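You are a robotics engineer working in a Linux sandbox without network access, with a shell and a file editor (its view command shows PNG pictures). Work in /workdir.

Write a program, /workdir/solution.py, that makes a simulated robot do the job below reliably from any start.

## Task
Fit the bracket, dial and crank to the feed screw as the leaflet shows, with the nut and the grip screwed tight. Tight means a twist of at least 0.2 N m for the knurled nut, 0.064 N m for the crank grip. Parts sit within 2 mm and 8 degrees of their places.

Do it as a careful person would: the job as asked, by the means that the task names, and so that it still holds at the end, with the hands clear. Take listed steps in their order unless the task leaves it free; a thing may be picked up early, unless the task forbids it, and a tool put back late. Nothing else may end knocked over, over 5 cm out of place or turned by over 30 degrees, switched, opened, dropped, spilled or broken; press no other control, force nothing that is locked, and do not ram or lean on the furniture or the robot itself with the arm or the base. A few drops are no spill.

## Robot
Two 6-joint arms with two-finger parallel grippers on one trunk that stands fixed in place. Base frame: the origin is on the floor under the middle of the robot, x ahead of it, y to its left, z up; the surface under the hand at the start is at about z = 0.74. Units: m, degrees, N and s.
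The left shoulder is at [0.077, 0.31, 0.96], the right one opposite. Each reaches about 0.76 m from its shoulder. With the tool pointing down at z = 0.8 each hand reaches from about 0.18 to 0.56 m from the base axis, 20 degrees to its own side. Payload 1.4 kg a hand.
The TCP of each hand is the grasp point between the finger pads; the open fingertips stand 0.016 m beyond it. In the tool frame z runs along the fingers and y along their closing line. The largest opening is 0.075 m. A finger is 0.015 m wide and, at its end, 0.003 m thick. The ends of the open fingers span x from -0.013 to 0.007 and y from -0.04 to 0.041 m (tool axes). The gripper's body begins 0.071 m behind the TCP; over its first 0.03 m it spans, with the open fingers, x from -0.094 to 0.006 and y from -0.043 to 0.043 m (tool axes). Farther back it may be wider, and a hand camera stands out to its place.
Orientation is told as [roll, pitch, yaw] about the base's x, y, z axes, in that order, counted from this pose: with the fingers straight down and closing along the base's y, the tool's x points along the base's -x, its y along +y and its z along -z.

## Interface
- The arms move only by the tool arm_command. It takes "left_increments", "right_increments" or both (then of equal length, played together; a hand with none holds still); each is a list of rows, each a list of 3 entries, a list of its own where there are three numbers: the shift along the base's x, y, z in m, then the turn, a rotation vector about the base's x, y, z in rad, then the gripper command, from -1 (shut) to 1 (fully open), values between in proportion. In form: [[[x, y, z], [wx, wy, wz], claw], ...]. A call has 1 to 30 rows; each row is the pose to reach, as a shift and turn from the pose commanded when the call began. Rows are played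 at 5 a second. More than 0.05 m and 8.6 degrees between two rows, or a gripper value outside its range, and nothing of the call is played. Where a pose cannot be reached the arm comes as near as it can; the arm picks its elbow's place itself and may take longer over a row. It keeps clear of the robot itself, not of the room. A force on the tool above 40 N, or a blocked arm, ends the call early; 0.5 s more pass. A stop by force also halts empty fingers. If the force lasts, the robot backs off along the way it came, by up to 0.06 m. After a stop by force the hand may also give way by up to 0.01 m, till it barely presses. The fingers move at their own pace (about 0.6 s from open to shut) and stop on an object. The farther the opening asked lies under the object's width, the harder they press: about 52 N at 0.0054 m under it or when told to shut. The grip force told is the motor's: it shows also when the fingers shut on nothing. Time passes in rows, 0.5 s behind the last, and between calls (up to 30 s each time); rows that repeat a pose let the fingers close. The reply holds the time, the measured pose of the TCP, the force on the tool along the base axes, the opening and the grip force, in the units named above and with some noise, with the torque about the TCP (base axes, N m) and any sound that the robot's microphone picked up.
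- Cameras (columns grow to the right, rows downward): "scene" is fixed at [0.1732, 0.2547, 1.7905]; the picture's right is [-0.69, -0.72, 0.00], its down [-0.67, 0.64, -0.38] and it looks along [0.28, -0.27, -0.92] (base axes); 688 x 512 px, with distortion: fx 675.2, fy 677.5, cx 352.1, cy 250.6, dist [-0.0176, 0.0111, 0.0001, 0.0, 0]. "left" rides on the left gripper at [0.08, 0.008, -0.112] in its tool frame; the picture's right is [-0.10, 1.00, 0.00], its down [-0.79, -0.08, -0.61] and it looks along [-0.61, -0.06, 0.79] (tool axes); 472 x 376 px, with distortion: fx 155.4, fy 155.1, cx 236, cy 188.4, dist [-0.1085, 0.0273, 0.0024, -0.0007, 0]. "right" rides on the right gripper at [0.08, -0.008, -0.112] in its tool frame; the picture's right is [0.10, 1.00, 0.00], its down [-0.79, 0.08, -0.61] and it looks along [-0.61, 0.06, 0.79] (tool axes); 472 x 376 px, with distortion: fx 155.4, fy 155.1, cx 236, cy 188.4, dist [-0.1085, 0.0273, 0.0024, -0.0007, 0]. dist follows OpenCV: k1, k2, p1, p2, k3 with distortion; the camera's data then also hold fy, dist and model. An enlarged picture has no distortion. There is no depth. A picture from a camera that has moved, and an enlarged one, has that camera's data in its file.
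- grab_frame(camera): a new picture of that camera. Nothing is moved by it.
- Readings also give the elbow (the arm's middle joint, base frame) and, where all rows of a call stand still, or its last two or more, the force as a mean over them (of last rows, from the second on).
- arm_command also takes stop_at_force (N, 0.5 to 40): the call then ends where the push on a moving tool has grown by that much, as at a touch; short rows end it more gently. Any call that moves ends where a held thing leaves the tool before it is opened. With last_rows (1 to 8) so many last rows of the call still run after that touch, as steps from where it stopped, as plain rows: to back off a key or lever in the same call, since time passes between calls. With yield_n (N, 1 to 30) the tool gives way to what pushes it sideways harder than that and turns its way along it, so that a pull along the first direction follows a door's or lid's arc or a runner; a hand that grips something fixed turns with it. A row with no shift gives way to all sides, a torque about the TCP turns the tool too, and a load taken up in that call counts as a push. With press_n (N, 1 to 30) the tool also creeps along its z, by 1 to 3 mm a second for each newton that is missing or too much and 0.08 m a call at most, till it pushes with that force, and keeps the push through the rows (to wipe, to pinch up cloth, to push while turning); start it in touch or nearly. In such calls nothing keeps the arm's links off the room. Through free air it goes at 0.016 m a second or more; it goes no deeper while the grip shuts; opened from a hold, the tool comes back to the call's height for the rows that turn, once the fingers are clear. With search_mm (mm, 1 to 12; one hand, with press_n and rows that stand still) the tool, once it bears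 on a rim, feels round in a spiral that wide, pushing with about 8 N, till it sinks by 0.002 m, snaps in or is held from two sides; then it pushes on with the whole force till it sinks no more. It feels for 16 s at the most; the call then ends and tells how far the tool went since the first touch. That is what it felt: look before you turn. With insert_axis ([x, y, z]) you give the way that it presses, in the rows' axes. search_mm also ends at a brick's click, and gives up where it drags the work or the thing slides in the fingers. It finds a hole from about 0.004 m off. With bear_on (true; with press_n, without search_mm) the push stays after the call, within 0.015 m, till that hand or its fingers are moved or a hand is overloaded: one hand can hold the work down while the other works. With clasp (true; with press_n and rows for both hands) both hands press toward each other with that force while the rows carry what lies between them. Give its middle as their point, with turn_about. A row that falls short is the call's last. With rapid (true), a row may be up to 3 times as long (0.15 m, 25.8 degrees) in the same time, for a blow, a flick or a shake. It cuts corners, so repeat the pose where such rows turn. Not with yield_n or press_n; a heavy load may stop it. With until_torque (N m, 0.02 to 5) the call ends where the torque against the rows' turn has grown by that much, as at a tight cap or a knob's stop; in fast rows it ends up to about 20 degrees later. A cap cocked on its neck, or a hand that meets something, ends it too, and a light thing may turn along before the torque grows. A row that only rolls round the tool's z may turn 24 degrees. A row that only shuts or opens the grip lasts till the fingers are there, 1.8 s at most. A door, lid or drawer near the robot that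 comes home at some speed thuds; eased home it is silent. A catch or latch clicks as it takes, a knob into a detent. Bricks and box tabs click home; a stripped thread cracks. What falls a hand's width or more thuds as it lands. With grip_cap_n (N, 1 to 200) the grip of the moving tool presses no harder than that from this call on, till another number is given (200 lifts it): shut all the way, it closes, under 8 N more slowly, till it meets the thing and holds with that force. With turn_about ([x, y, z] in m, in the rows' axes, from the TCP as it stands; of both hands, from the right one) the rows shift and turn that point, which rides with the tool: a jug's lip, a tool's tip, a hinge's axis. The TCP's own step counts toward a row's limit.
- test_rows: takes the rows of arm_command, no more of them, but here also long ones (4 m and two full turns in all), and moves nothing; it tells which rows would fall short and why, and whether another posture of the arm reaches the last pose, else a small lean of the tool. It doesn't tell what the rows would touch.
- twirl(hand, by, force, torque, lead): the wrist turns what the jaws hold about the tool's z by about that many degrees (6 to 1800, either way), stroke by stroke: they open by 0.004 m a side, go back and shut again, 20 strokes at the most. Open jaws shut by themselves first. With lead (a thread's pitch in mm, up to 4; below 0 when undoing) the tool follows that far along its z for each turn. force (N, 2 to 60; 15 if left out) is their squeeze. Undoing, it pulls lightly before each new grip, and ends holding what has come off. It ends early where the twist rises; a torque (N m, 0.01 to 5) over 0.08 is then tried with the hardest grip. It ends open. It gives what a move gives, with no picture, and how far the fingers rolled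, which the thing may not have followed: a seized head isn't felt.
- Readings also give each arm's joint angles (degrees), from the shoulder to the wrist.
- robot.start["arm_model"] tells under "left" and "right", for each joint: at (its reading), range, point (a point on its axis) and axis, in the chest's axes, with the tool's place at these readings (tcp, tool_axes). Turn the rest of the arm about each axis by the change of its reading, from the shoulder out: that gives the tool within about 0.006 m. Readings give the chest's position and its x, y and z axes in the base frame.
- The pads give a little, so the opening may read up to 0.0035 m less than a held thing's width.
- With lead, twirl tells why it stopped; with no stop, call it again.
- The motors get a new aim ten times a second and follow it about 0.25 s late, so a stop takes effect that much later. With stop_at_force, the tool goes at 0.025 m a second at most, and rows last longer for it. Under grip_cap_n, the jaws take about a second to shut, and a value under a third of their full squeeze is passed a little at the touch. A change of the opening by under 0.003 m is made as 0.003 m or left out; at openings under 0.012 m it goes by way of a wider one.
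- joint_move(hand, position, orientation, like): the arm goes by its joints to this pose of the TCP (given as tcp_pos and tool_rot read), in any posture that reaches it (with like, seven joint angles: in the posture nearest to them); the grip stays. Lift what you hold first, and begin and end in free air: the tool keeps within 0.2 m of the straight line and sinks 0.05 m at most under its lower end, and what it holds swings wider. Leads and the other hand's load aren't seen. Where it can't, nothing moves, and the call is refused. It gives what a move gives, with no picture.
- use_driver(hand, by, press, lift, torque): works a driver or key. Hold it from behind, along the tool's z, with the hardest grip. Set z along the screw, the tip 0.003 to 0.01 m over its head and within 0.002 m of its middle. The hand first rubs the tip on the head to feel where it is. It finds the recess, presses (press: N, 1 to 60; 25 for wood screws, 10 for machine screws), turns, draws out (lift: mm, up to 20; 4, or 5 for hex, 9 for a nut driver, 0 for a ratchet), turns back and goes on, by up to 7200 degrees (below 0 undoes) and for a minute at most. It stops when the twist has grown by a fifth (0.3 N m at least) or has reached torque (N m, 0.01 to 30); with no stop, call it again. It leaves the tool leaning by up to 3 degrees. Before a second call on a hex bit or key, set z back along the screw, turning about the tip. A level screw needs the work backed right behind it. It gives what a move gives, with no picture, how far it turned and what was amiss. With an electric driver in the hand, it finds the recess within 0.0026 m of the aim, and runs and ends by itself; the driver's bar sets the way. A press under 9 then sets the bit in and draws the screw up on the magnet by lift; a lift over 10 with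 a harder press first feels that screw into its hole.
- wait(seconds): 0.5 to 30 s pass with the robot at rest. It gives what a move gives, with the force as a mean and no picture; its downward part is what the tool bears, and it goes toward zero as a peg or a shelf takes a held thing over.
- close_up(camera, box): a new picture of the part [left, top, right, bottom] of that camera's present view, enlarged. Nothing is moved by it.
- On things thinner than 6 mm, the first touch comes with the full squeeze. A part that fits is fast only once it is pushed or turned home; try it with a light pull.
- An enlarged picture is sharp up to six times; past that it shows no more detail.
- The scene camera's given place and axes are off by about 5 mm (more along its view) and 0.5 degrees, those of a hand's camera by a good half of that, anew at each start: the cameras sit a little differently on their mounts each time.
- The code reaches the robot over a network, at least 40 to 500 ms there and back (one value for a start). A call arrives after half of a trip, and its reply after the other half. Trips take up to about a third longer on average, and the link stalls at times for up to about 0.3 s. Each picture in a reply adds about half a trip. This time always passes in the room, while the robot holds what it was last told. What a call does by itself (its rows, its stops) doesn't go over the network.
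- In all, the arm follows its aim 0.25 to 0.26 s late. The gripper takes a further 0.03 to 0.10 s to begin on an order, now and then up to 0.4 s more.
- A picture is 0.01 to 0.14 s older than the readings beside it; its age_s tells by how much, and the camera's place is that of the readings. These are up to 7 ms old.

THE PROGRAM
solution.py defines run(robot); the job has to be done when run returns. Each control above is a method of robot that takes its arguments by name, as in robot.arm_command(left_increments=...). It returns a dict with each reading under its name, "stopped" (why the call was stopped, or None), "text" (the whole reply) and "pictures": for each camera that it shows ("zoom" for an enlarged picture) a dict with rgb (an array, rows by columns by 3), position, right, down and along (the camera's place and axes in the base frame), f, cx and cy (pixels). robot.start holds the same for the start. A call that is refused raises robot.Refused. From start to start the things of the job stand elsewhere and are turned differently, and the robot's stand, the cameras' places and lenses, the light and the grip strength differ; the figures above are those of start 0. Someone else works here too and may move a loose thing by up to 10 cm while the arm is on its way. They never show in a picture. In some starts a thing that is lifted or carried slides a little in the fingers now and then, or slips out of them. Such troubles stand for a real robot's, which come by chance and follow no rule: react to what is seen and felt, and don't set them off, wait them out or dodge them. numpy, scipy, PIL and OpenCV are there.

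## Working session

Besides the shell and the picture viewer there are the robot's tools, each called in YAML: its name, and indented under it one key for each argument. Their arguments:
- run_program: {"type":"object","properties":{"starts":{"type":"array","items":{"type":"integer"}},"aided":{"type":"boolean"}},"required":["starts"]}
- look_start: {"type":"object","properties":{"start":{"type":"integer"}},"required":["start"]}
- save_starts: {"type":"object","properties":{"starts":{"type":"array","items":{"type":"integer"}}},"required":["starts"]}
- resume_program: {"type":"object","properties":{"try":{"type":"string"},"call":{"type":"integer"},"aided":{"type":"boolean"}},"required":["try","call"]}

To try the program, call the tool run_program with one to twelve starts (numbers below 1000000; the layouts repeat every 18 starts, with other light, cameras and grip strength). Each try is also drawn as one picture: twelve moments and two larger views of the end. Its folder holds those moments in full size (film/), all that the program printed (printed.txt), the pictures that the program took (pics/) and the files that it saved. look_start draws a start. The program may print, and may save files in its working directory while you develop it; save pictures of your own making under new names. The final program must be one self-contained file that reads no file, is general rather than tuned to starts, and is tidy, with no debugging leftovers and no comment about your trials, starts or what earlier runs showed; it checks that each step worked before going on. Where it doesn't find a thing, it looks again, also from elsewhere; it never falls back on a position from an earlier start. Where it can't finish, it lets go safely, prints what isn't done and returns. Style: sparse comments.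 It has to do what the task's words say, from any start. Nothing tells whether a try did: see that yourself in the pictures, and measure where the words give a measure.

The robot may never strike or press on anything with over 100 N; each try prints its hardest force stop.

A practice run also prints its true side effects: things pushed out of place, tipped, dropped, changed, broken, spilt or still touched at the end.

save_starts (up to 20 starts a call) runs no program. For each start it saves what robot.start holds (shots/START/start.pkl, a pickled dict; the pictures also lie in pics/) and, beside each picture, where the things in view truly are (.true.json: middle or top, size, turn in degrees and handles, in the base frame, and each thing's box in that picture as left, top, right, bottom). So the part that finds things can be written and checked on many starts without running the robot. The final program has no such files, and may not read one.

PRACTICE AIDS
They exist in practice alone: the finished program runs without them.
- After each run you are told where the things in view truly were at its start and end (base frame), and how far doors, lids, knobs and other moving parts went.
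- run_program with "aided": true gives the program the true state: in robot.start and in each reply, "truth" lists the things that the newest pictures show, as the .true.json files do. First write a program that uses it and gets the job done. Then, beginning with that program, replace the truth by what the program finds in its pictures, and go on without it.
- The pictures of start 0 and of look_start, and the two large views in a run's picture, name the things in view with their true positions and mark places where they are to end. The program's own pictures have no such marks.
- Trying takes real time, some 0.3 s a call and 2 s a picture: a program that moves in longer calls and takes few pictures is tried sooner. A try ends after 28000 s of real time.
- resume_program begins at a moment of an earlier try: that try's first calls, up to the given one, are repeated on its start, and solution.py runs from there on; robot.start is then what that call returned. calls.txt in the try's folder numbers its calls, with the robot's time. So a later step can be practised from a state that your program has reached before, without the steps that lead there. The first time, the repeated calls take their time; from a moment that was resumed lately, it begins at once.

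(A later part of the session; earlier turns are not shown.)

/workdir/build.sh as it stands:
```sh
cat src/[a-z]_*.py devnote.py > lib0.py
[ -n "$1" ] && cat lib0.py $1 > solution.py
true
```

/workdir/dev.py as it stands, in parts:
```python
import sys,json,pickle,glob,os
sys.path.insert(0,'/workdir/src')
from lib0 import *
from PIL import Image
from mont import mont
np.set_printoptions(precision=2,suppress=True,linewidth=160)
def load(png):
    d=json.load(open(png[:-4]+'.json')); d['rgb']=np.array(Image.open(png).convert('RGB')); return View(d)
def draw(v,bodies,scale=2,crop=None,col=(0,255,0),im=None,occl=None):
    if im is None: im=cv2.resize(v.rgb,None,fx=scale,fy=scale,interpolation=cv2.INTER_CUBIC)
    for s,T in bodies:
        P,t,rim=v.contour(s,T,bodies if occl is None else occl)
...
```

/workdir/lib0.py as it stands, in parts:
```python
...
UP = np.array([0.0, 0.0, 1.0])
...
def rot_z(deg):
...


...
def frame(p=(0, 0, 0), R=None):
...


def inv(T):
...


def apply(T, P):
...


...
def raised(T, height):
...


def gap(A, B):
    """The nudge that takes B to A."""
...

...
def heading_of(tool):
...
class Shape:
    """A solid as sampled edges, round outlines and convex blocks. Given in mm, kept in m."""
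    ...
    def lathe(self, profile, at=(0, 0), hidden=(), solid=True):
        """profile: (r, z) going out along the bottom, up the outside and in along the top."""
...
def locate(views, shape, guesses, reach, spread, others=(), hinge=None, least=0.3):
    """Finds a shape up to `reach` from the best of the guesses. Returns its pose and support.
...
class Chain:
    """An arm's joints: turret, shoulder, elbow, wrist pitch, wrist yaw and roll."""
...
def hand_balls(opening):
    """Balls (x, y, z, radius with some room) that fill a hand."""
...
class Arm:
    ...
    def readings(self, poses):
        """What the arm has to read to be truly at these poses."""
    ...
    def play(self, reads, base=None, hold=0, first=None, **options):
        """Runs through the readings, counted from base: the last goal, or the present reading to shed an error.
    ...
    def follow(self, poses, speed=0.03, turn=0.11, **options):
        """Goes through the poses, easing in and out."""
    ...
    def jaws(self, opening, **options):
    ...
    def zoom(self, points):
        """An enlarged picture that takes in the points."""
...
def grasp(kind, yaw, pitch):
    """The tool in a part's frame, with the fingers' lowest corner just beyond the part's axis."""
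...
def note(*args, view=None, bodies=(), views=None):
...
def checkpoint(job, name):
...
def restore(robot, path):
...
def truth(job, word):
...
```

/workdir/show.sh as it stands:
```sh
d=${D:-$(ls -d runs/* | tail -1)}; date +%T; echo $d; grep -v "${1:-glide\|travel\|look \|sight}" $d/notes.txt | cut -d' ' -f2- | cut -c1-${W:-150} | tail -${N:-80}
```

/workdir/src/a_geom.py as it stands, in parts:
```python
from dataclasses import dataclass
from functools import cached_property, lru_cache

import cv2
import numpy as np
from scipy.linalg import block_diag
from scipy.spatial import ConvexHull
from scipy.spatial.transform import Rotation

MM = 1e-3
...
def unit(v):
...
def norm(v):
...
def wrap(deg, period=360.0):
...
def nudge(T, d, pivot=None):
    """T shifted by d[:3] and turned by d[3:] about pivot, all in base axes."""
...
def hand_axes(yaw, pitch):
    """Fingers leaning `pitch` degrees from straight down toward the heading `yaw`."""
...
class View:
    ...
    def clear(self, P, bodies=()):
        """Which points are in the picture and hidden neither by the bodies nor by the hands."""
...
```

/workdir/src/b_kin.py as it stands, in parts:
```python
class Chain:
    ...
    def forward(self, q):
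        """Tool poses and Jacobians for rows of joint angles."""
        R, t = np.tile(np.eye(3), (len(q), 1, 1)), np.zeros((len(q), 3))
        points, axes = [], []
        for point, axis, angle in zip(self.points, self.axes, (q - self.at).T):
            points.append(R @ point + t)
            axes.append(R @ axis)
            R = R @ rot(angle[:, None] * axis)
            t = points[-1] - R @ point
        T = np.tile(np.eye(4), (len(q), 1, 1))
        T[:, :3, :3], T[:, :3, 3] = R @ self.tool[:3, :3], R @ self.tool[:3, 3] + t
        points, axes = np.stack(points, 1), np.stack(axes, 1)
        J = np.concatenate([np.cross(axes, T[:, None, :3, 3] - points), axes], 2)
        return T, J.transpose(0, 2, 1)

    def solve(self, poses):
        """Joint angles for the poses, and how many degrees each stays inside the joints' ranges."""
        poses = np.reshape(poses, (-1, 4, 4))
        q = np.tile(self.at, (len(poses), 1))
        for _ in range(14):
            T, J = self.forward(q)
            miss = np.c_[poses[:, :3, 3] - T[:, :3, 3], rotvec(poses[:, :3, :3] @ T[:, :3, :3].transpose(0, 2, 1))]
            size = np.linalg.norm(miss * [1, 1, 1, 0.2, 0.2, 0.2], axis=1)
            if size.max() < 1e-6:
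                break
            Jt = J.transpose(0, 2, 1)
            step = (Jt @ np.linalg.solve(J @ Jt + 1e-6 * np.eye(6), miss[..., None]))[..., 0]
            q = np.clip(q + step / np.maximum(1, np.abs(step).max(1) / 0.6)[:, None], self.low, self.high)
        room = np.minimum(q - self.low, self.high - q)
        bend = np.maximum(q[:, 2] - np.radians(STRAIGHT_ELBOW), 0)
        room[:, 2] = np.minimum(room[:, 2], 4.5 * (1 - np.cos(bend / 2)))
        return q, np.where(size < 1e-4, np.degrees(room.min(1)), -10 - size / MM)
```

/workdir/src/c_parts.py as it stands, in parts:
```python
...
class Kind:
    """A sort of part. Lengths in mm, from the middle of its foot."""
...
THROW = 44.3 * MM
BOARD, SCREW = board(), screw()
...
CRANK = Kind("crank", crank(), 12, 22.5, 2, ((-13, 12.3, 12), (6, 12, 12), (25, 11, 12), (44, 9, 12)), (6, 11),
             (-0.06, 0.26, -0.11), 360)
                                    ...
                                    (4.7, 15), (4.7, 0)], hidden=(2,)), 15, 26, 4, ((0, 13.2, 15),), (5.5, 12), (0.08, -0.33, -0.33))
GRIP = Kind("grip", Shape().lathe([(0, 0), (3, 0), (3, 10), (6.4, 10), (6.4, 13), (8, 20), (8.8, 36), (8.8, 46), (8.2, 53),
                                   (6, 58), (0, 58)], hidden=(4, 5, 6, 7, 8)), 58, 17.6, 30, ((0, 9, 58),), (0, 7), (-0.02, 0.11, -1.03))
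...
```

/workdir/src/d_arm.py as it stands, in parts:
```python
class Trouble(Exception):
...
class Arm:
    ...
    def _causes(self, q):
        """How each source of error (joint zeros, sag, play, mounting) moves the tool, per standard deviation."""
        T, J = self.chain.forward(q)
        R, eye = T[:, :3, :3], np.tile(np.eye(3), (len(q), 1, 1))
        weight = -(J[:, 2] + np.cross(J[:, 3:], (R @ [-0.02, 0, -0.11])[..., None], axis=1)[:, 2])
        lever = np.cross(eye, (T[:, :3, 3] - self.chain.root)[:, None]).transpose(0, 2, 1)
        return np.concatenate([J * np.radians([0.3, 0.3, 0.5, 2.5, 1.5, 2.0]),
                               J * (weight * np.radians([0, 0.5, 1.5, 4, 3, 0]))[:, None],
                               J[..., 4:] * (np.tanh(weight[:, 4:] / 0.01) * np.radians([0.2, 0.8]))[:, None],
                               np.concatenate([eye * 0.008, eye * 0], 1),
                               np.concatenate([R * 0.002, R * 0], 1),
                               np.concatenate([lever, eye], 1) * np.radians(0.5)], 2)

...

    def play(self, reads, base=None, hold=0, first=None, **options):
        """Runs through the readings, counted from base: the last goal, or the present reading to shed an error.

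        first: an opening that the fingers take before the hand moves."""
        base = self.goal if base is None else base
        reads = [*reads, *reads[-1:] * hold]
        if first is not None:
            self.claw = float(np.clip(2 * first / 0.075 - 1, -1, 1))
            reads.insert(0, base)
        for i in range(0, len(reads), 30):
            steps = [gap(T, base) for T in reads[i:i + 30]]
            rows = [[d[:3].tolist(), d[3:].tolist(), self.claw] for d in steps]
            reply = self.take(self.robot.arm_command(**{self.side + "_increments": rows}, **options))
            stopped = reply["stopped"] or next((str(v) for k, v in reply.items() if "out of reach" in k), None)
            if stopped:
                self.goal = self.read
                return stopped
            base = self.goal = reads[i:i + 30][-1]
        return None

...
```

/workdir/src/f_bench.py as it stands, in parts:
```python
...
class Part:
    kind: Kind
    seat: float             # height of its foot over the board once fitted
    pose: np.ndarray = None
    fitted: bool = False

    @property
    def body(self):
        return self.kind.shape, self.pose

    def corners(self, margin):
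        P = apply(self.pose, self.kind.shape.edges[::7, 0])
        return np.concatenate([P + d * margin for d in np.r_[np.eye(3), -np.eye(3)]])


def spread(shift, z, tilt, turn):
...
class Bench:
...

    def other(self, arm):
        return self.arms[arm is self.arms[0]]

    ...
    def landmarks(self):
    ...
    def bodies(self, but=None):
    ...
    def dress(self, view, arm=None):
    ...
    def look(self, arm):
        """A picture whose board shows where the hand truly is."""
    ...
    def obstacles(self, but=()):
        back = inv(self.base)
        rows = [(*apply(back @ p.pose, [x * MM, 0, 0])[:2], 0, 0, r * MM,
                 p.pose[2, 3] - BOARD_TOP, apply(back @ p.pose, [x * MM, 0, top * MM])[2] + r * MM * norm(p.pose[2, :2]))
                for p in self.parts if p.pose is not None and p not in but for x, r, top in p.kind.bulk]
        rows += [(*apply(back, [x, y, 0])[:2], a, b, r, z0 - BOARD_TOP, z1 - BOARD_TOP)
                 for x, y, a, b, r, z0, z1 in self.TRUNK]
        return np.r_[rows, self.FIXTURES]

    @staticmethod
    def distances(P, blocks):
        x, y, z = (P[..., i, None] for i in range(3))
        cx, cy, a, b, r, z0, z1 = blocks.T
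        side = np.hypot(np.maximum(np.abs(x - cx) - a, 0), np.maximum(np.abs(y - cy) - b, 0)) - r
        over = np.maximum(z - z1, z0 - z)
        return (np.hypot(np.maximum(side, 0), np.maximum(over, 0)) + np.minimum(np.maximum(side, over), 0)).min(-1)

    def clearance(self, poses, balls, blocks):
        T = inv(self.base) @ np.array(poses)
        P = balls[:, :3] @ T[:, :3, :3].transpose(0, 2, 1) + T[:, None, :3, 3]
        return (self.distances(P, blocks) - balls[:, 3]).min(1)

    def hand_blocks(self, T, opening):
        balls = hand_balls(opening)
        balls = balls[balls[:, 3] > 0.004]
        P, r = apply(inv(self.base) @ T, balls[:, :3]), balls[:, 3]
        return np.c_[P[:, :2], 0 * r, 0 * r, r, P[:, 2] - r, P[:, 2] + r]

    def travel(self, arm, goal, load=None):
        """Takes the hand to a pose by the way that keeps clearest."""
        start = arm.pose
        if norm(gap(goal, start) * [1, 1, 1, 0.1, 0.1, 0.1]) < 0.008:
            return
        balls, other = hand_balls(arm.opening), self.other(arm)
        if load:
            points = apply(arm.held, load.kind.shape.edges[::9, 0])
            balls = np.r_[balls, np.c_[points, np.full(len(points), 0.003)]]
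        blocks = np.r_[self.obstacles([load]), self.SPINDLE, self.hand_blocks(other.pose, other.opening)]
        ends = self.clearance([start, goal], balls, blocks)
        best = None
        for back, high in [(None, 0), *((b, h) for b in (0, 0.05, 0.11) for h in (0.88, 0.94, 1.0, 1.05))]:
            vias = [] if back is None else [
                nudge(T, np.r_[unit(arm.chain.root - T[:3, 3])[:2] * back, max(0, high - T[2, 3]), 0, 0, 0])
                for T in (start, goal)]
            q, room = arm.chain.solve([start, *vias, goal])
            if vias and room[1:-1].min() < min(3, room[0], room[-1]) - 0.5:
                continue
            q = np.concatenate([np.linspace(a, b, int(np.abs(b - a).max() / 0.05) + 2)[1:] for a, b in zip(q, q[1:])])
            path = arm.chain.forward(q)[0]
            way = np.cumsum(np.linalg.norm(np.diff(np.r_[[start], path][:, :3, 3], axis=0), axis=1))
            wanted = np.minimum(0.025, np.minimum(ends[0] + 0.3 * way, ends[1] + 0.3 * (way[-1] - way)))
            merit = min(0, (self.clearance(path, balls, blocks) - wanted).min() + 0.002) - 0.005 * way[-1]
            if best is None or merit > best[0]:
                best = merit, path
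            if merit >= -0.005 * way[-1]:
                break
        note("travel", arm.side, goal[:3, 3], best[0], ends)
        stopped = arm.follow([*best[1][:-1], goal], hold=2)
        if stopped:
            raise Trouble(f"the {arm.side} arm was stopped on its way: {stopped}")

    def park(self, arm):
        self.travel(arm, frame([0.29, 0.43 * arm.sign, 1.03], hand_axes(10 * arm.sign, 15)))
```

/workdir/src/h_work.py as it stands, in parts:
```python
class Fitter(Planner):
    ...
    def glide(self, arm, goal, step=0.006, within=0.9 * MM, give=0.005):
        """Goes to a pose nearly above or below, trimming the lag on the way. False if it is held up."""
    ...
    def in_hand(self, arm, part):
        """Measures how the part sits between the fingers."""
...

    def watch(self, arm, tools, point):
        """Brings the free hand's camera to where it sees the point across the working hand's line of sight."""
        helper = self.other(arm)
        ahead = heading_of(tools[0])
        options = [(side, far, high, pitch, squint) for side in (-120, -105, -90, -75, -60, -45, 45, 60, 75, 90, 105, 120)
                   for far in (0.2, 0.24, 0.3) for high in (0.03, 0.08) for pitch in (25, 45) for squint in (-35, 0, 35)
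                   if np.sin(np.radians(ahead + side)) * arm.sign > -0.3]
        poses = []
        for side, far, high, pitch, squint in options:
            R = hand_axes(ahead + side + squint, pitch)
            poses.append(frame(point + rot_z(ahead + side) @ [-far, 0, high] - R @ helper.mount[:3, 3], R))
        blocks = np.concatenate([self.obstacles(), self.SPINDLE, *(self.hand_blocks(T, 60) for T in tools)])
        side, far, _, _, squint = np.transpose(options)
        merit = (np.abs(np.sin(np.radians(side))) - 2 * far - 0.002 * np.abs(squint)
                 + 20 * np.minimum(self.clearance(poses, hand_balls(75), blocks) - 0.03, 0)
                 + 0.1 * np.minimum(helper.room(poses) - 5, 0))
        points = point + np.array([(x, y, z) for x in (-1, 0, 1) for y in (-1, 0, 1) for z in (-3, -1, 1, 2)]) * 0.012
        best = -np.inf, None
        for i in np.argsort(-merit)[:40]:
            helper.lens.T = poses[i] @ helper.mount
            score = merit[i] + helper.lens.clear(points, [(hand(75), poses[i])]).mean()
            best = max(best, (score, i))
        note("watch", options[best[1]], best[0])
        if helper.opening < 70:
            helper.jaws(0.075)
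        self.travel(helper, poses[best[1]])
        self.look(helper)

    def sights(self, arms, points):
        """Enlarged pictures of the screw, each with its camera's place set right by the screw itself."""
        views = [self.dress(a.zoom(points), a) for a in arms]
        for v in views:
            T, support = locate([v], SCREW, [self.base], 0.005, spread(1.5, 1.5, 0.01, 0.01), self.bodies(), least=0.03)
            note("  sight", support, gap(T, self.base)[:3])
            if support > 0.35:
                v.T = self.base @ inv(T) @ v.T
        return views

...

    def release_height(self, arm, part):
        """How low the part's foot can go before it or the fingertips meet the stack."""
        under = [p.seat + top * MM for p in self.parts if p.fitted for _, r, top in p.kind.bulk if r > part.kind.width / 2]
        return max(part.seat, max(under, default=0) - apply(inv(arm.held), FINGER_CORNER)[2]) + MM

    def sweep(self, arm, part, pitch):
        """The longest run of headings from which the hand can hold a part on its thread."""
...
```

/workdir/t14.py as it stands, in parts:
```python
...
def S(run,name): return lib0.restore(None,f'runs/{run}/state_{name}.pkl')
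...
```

View /tmp/m.png

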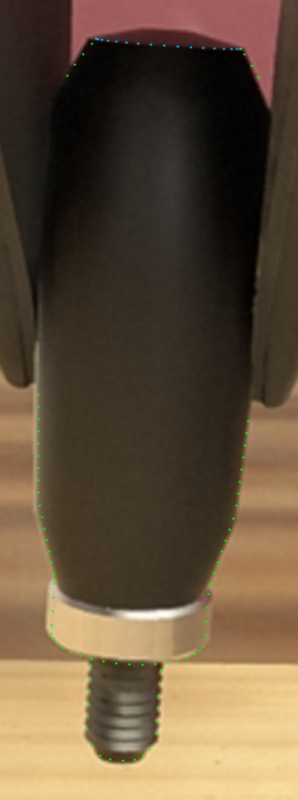

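```bash
cd /workdir && python - <<'EOF'
s=open('src/c_parts.py').read()
a=s.index('GRIP = Kind(');b=s.index('KINDS = ')
s=s[:a]+'''GRIP = Kind("grip", Shape(1).lathe([(0, 1.5), (2.1, 1.5), (2.7, 2.5), (2.7, 10.7), (6, 10.7), (6, 15), (7.6, 21.3), (8.5, 36),
                                    (8.9, 48.6), (7.3, 54), (5.4, 56.5), (0, 58)], hidden=(2, 6, 7, 8, 9)),
            58, 17.6, 30, ((0, 9, 58),), (0, 7), (-0.02, 0.11, -1.03))
'''+s[b:]
open('src/c_parts.py','w').write(s)
s=open('src/h_work.py').read()
a=s.index('    def sights(');b=s.index('    def release_height(')
s=s[:a]+'''    def sights(self, arms, points, mark):
        """Enlarged pictures, each with its camera's place set right by the mark, a body of known pose."""
        shape, pose = mark
        views = [self.dress(a.zoom(points), a) for a in arms]
        for v in views:
            others = [b for b in self.landmarks() + self.bodies() if b[0] is not shape]
            T, support = locate([v], shape, [pose], 0.004, spread(1.5, 1.5, 0.01, 0.01), others, least=0.03)
            note("  sight", support, gap(T, pose)[:3])
            if support > 0.35:
                v.T = pose @ inv(T) @ v.T
        return views

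    def gauge(self, arm, part, entry, pivots=0.05):
        """Measures the held part against what it goes on, from both hands."""
        part.pose = arm.pose @ arm.held
        stack = [(SCREW, self.base), *(p.body for p in self.parts if p.fitted)]
        mark = self.crank.body if part.kind is GRIP else stack[0]
        views = self.sights([arm, self.other(arm)], np.r_[part.corners(0.006), [entry, entry - UP * 0.025]], mark)
        pose, support = locate(views, part.kind.shape, [part.pose], 0.006, spread(3, 3, 0.2, 0.2), stack,
                               arm.pose[:3, 1] * pivots)
        note("gauge", support, gap(pose, part.pose), "at", gap(pose, frame(entry)), views=views, bodies=[(part.kind.shape, pose), *stack])
        if support > 0.5:
            part.pose, arm.held = pose, inv(arm.pose) @ pose
        return support > 0.5

'''+s[b:]
open('src/h_work.py','w').write(s)
s=open('src/f_bench.py').read()
s=s.replace('''    def other(self, arm):''','''    @property
    def crank(self):
        return next(p for p in self.parts if p.kind is CRANK)

    def other(self, arm):''')
open('src/f_bench.py','w').write(s)
EOF
cat > e18.py <<'EOF'
def run(robot):
    b=restore(robot,'/workdir/runs/024_start18/state_grip.pkl')
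    p=b.parts[9];arm=b.plan_now.arm;helper=b.other(arm)
    b.in_hand(arm,p)
    c=b.crank;c.pose=c.pose@frame(R=rot_z(-6))
    hs=b.sweep(arm,p,45);note('sweep',hs[0],hs[-1])
    def hole(): return apply(c.pose,[THROW,0,.012])
    def at(z,h): return frame(hole()+UP*z,rot_z(h-heading_of(inv(arm.held))))@inv(arm.held)
    H=hs[-1]-5
    b.travel(arm,at(.025,H),p);b.look(arm)
    b.watch(arm,[at(.0,H)],hole())
    p.pose=arm.pose@arm.held
    vs=b.sights([arm,helper],c.corners(.01),(SCREW,b.base))
    T,s=locate(vs,CRANK.shape,[c.pose],.005,spread(1,1,.5,4),b.landmarks()+b.bodies(c));note('crank',s,gap(T,b.base),views=vs,bodies=[(CRANK.shape,T)]);c.pose=T;truth(b,'crank')
    b.gauge(arm,p,hole())
    b.glide(arm,at(.004,H))
    b.gauge(arm,p,hole());truth(b,'grip')
    checkpoint(b,'griphover')
    for z in (0,-.004,-.008):
        ok=b.glide(arm,at(z,H));b.gauge(arm,p,hole(),0);truth(b,'grip');note(ok,arm.force/1e3)
        if not ok: break
    b.park(helper)
    checkpoint(b,'gripdown')
    z=p.pose[2,3]-hole()[2]
    G=grasp(GRIP,0,45)
    hs=np.linspace(H,hs[0]+5,21)
    for k in range(16):
        reads=arm.readings([at(z,h) for h in hs])
        arm.play(reads,arm.read if k==0 else None,first=0,grip_cap_n=25)
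        M=arm.moment[2];miss=gap(reads[-1],arm.read)
        arm.jaws(.032)
        v=b.sights([arm],np.r_[p.corners(.005),[hole()-UP*.015]],c.body)
        T,s=locate(v,GRIP.shape,[frame(hole()+UP*z)],.004,spread(1,3,1,0),b.landmarks()+b.bodies(p))
        note(k,'M',M,miss,s,gap(T,frame(hole())),views=v if k%5==0 else None,bodies=[(GRIP.shape,T)]);truth(b,'grip')
        z=max(z-.0004,-.0107)
        arm.play(reads[::-1])
        checkpoint(b,f'g{k}')
    arm.follow([raised(arm.pose,.06)])
EOF
sh build.sh e18.py
```

```text
(no output)
```

resume_program:
  try: "024_start18"
  call: 679
  aided: true

```text
start 18: the program crashed; ended at 1048 s after 36 calls; force stops 0; side effects: crank grip is still touched; picture: runs/025_start18/film.png
truly, at the start (base frame, m): thrust race middle [0.365, 0.025, 0.766], turned -90.0 degrees; thrust race middle [0.365, 0.085, 0.766], turned -90.0 degrees; screw bracket middle [0.44, 0.041, 0.765], turned 139.0 degrees; dial hub middle [0.365, 0.239, 0.768], turned -8.0 degrees; graduated dial middle [0.541, 0.21, 0.764], turned -85.0 degrees; fibre washer middle [0.365, -0.195, 0.764], turned -90.0 degrees; crank arm middle [0.48, -0.249, 0.768], turned -90.0 degrees; black washer middle [0.365, -0.26, 0.764], turned -90.0 degrees; knurled nut middle [0.556, -0.176, 0.763], turned -171.0 degrees; crank grip middle [0.48, -0.355, 0.788], turned -90.0 degrees; feed screw middle [0.48, -0.085, 0.845], turned -90.0 degrees; feed screw board middle [0.445, -0.085, 0.758], turned -90.0 degrees
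truly, at the end (base frame, m): thrust race middle [0.48, -0.085, 0.851], turned -93.0 degrees; thrust race middle [0.48, -0.085, 0.876], turned -116.0 degrees; screw bracket middle [0.48, -0.085, 0.866], turned 85.0 degrees; dial hub middle [0.48, -0.085, 0.894], turned -43.0 degrees; graduated dial middle [0.48, -0.085, 0.893], turned -121.0 degrees; fibre washer middle [0.48, -0.085, 0.904], turned -86.0 degrees; crank arm middle [0.478, -0.099, 0.913], turned -97.0 degrees; black washer middle [0.48, -0.085, 0.921], turned -76.0 degrees; knurled nut middle [0.48, -0.085, 0.93], turned 163.0 degrees; crank grip middle [0.475, -0.129, 0.942], turned 16.0 degrees; feed screw middle [0.48, -0.085, 0.845], turned -91.0 degrees; feed screw board middle [0.445, -0.085, 0.758], turned -90.0 degrees; leaflet middle [0.728, -0.051, 0.873], turned -90.0 degrees
Traceback (most recent call last):
  File "solution.py", line 1458, in run
    b.park(helper)
    ~~~~~~^^^^^^^^
  File "solution.py", line 1109, in park
    self.travel(arm, frame([0.29, 0.43 * arm.sign, 1.03], hand_axes(10 * arm.sign, 15)))
    ~~~~~~~~~~~^^^^^^^^^^^^^^^^^^^^^^^^^^^^^^^^^^^^^^^^^^^^^^^^^^^^^^^^^^^^^^^^^^^^^^^^^
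  File "solution.py", line 1106, in travel
    raise Trouble(f"the {arm.side} arm was stopped on its way: {stopped}")
<run_path>.Trouble: the left arm was stopped on its way: row 3 (row 3: the arm would meet the other arm; short by 0.004 m and 0.0 degrees)
```

```bash
cd /workdir && W=150 sh show.sh "glide\|travel\|sight\|CHECK"
```

```text
22:59:17
runs/025_start18
in hand 0.853 [-1.9 0.2 1.9 -0.2 -0.8 -0.0] #1
sweep -55 100
look right 0.839 [0.2 -0.2 0.0 -0.1 0.1 -0.0] #2
watch (-90 0.240 0.030 45 0) 1.465
look left 0.612 [-4.6 0.4 -0.9 -0.1 -0.4 -0.3] #3
crank 0.724 [-0.3 0.6 152.1 -0.1 0.0 -96.9] #4 #5
   TRUE crank arm [-2.0 -13.0 158.0] foot/top [152.0 164.0] tilt 0 yaw -97.0
   TRUE crank grip [-5.0 -43.0 219.0] foot/top [190.0 248.0] tilt 1 yaw 15.0
gauge 0.751 [-0.2 3.4 -1.5 1.0 0.1 -0.0] at [0.3 0.9 25.7 0.3 -0.2 106.0] #6 #7
gauge 0.641 [-0.6 1.7 -0.7 -0.0 -0.0 -0.0] at [-2.2 1.6 2.8 0.2 -0.3 105.9] #8 #9
   TRUE crank grip [-7.0 -42.0 196.0] foot/top [167.0 226.0] tilt 1 yaw 15.0
gauge 0.696 [0.1 0.8 1.0 0.0 -0.0 0.0] at [0.2 0.2 -0.5 0.2 0.5 105.8] #10 #11
   TRUE crank grip [-5.0 -44.0 193.0] foot/top [164.0 222.0] tilt 0 yaw 15.0
True [3.7 0.9 1.1]
gauge 0.680 [-0.4 0.5 -0.6 -0.0 0.0 -0.0] at [-0.2 -0.4 -5.1 -0.3 0.4 105.7] #12 #13
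   TRUE crank grip [-5.0 -44.0 188.0] foot/top [159.0 217.0] tilt 0 yaw 15.0
True [-1.8 0.2 -1.8]
gauge 0.506 [0.8 -1.8 1.7 0.0 -0.0 -0.0] at [-0.5 -0.3 -5.2 0.1 -0.6 106.0] #14 #15
   TRUE crank grip [-5.0 -44.0 187.0] foot/top [158.0 217.0] tilt 3 yaw 16.0
True [4.7 -1.0 4.0]
SHORT 715 left  row 3 (row 3: the arm would meet the other arm; short by 0.004 m and 0.0 degrees)
```

```bash
cd /workdir && python - <<'EOF'
from dev import *
st=pickle.load(open('shots/0/start.pkl','rb'))
c=Chain(st,'right');print(c.points*1e3,c.tool[:3,3]*1e3,np.degrees(c.at))
print(apply(inv(c.tool),c.points)*1e3)
EOF
grep CHECK runs/025_start18/notes.txt; python mont.py /tmp/m.png 3 0.6 runs/025_start18/dbg/00{4,5,8,9}.jpg runs/025_start18/dbg/01{2,3}.jpg; ls runs/025_start18/film
```

```text
[[  59.98 -300.02  919.  ]
 [  77.78 -291.03  959.9 ]
 [ 113.09 -273.15 1220.9 ]
 [ 336.94 -160.13 1248.1 ]
 [ 372.54 -142.15 1174.4 ]
 [ 337.34 -159.63 1138.8 ]] [ 293.54 -158.72 1007.8 ] [26.81  8.61 88.95 82.13 89.54 26.35]
[[ 234.75 -140.35   87.17]
 [ 216.82 -131.1    46.38]
 [ 181.06 -110.98 -214.4 ]
 [ -43.68    0.55 -240.25]
 [ -79.34   17.56 -166.34]
 [ -43.95    0.   -130.95]]
2s CHECKPOINT griphover call 697 t 1031.5
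00_859s.png
01_859s.png
02_910s.png
03_910s.png
04_910s.png
05_966s.png
06_966s.png
07_1022s.png
08_1022s.png
09_1022s.png
10_1048s.png
11_1048s.png
```

View /tmp/m.png

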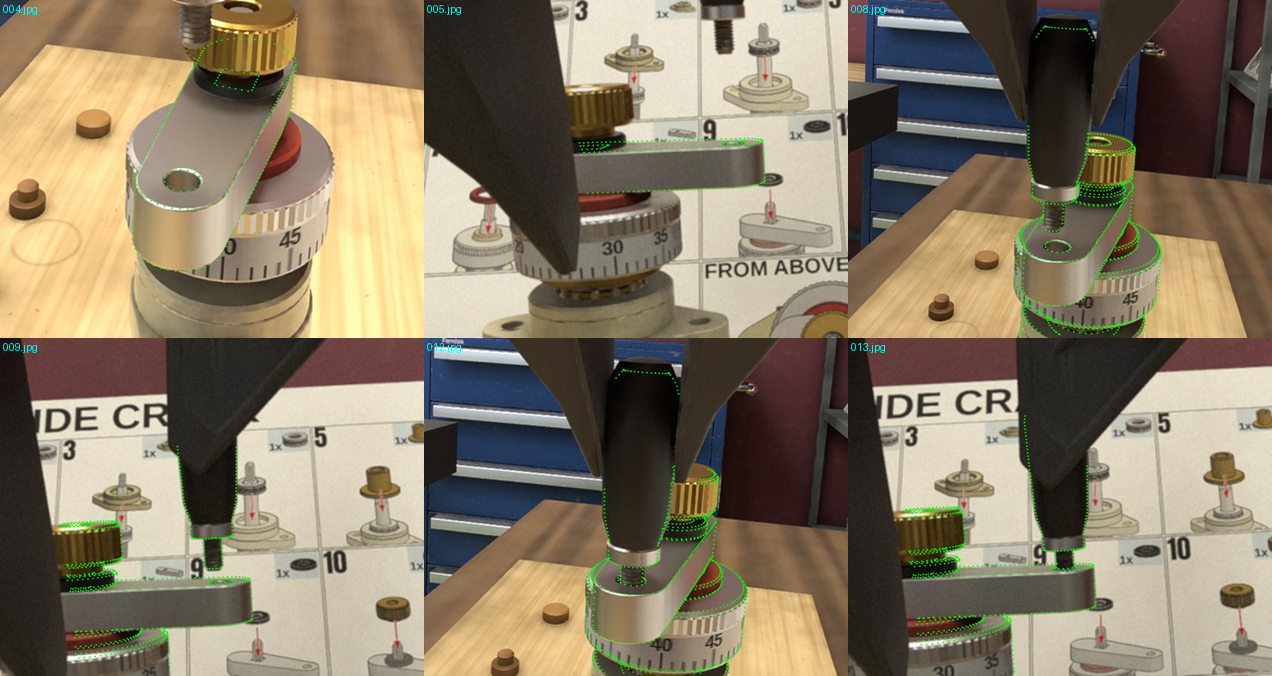

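```bash
cd /workdir && python - <<'EOF'
s=open('src/b_kin.py').read()
s=s.replace('"""Tool poses and Jacobians for rows of joint angles."""','"""Tool poses, Jacobians and the joints\' places for rows of joint angles."""')
s=s.replace("return T, J.transpose(0, 2, 1)","return T, J.transpose(0, 2, 1), points").replace("T, J = self.forward(q)","T, J, _ = self.forward(q)")
s+='''
    def balls(self, q, opening):
        """Balls (x, y, z, radius) that fill hand and forearm, for rows of joint angles."""
        T, _, joints = self.forward(q)
        hand = hand_balls(opening)
        elbow, wrist, knuckle = joints[:, 2:3], joints[:, 3:4], joints[:, 4:5]
        P = np.concatenate([hand[:, :3] @ T[:, :3, :3].transpose(0, 2, 1) + T[:, None, :3, 3], knuckle,
                            elbow + (wrist - elbow) * np.linspace(0, 1, 6)[:, None]], 1)
        return np.dstack([P, np.tile(np.r_[hand[:, 3], [0.045] * 7], (len(q), 1))])
'''
open('src/b_kin.py','w').write(s)
s=open('src/d_arm.py').read()
s=s.replace("T, J = self.chain.forward(q)","T, J, _ = self.chain.forward(q)")
s=s.replace('''    def play(self''','''    def balls(self, poses=None):
        q = self.q[None] if poses is None else self.chain.solve(poses)[0]
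        return self.chain.balls(q, self.opening)

    def play(self''')
open('src/d_arm.py','w').write(s)
s=open('src/f_bench.py').read()
a=s.index("    def hand_blocks(")
s=s[:a]+'''    @staticmethod
    def apart(moving, standing):
        """The gap between each row of one arm's balls and all of the other's."""
        standing = standing.reshape(-1, 4)
        flat = moving.reshape(-1, 4)
        gaps = cdist(flat[:, :3], standing[:, :3]) - standing[:, 3] - flat[:, 3:]
        return gaps.reshape(len(moving), -1).min(1)

    def routes(self, arm, goal, load):
        """Ways to a pose as (lack of room, poses), the clearest and shortest first."""
        start, balls, other = arm.pose, hand_balls(arm.opening), self.other(arm).balls()
        if load:
            points = apply(arm.held, load.kind.shape.edges[::9, 0])
            balls = np.r_[balls, np.c_[points, np.full(len(points), 0.003)]]
        blocks = np.r_[self.obstacles([load]), self.SPINDLE]

        def room(q):
            return np.minimum(self.clearance(arm.chain.forward(q)[0], balls, blocks),
                              self.apart(arm.chain.balls(q, arm.opening), other) - 0.04)

        ends = room(arm.chain.solve([start, goal])[0])
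        found = []
        for back, high in [(None, 0), *((b, h) for b in (0, 0.05, 0.11) for h in (0.88, 0.94, 1.0, 1.05))]:
            vias = [] if back is None else [
                nudge(T, np.r_[unit(arm.chain.root - T[:3, 3])[:2] * back, max(0, high - T[2, 3]), 0, 0, 0])
                for T in (start, goal)]
            q, spare = arm.chain.solve([start, *vias, goal])
            if vias and spare[1:-1].min() < min(3, spare[0], spare[-1]) - 0.5:
                continue
            q = np.concatenate([np.linspace(a, b, int(np.abs(b - a).max() / 0.05) + 2)[1:] for a, b in zip(q, q[1:])])
            path = arm.chain.forward(q)[0]
            way = np.cumsum(np.linalg.norm(np.diff(np.r_[[start], path][:, :3, 3], axis=0), axis=1))
            wanted = np.minimum(0.025, np.minimum(ends[0] + 0.3 * way, ends[1] + 0.3 * (way[-1] - way)))
            lack = max(0, (wanted - room(q)).max() - 0.002)
            found.append((lack + 0.005 * way[-1], lack, [*path[:-1], goal]))
            if lack == 0:
                break
        return min(found, key=lambda f: f[0])[1:]

    def travel(self, arm, goal, load=None):
        """Takes the hand to a pose by the way that keeps clearest."""
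        if norm(gap(goal, arm.pose) * [1, 1, 1, 0.1, 0.1, 0.1]) < 0.008:
            return
        lack, path = self.route(arm, goal, load)
        note("travel", arm.side, goal[:3, 3], lack)
        stopped = arm.follow(path, hold=2)
        if stopped:
            raise Trouble(f"the {arm.side} arm was stopped on its way: {stopped}")

    def park(self, arm):
        self.travel(arm, frame([0.29, 0.43 * arm.sign, 1.03], hand_axes(10 * arm.sign, 15)))
'''
s=s.replace("def routes(","def route(").replace('"""Ways to a pose as (lack of room, poses), the clearest and shortest first."""','"""The clearest way to a pose: how much room it lacks, and its poses."""')
open('src/f_bench.py','w').write(s)
s=open('src/a_geom.py').read()
s=s.replace("from scipy.spatial import ConvexHull\n","from scipy.spatial import ConvexHull\nfrom scipy.spatial.distance import cdist\n")
open('src/a_geom.py','w').write(s)

s=open('src/h_work.py').read()
a=s.index("    def watch(");b=s.index("    def sights(")
s=s[:a]+'''    def watch(self, arm, tools, point):
        """Brings the free hand's camera to where it sees the point across the working hand's line of sight."""
        helper, ahead = self.other(arm), heading_of(tools[0])
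        poses = [helper.pose]
        for heading, far, high, pitch, squint in product(range(-110, 111, 20), (0.22, 0.27, 0.33), (0.03, 0.09),
                                                        (30, 50), (-35, 0, 35)):
            if heading * helper.sign < 35 and abs(wrap(heading - ahead, 180)) > 35:
                R = hand_axes(heading + squint, pitch)
                poses.append(frame(point + rot_z(heading) @ [-far, 0, high] - R @ helper.mount[:3, 3], R))
        rays = point - (poses @ helper.mount)[:, :3, 3]
        across = np.abs(np.cross(unit(rays), rot_z(ahead)[:, 0])[:, 2])
        merit = (across - 1.5 * np.linalg.norm(rays, axis=1) + 0.1 * np.minimum(helper.room(poses) - 5, 0)
                 + 20 * np.minimum(self.clearance(poses, hand_balls(75), np.r_[self.obstacles(), self.SPINDLE]) - 0.04, 0)
                 + 20 * np.minimum(self.apart(helper.balls(poses), arm.balls(tools)) - 0.065, 0))
        merit[0] += 0.15
        points = point + np.array(list(product((-1, 0, 1), (-1, 0, 1), (-2, -1, 0, 1)))) * 0.022
        best = -np.inf, None
        for i in np.argsort(-merit)[:40]:
            helper.lens.T = poses[i] @ helper.mount
            best = max(best, (merit[i] + helper.lens.clear(points, [(hand(75), poses[i])]).mean(), i))
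        note("watch", best[1], best[0], across[best[1]], norm(rays[best[1]]))
        if helper.opening < 70:
            helper.jaws(0.075)
        if best[1]:
            self.travel(helper, poses[best[1]])
            self.look(helper)

'''+s[b:]
open('src/h_work.py','w').write(s)
s=open('src/a_geom.py').read()
s=s.replace("lru_cache\n\nimport cv2","lru_cache\nfrom itertools import product\n\nimport cv2")
open('src/a_geom.py','w').write(s)
s=open('e18.py').read()
s=s.replace("for z in (0,-.004,-.008):","for z in (0,-.0055):").replace("range(16)","range(17)").replace("grip_cap_n=25","grip_cap_n=25 if k<15 else 200")
open('e18.py','w').write(s)
EOF
sh build.sh e18.py; cat > t17.py <<'EOF'
from t14 import *
b=S('017_start18','nutdown');l,r=b.arms
J=lambda *a:np.radians(a)[Chain.JOINTS][None]
print(b.apart(l.chain.balls(J(61.9,25.5,0,65.6,51.7,110.7,22.1),75),r.chain.balls(J(19.7,19.1,0,96.9,25.9,57.9,-40),25)))
b=S('025_start18','griphover');l,r=b.arms
print(b.apart(l.balls(),r.balls()))
lack,path=b.route(l,frame([0.29, 0.43, 1.03], hand_axes(10, 15)),None);print(lack,b.apart(l.balls(path),r.balls())*1e3)
EOF
python t17.py
```

```text
[-0.01]
[0.03]
0 [ 30.81  33.92  37.35  40.28  43.47  47.18  51.4   56.11  60.48  64.9   69.86  75.34  81.3   87.55  93.44  84.15  79.25  76.84  78.98  85.55  95.68 108.41
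 122.92 138.59 154.95 171.69 188.57 205.42 222.12 238.58 254.71 270.46 285.79 300.66 315.03 328.88 342.19 354.95 367.13 378.73 389.74 400.16 409.96 419.16
 427.75 435.73 443.11 449.87 456.03 458.2  460.65 463.39 466.41 469.71 473.29 477.13 481.24]
```

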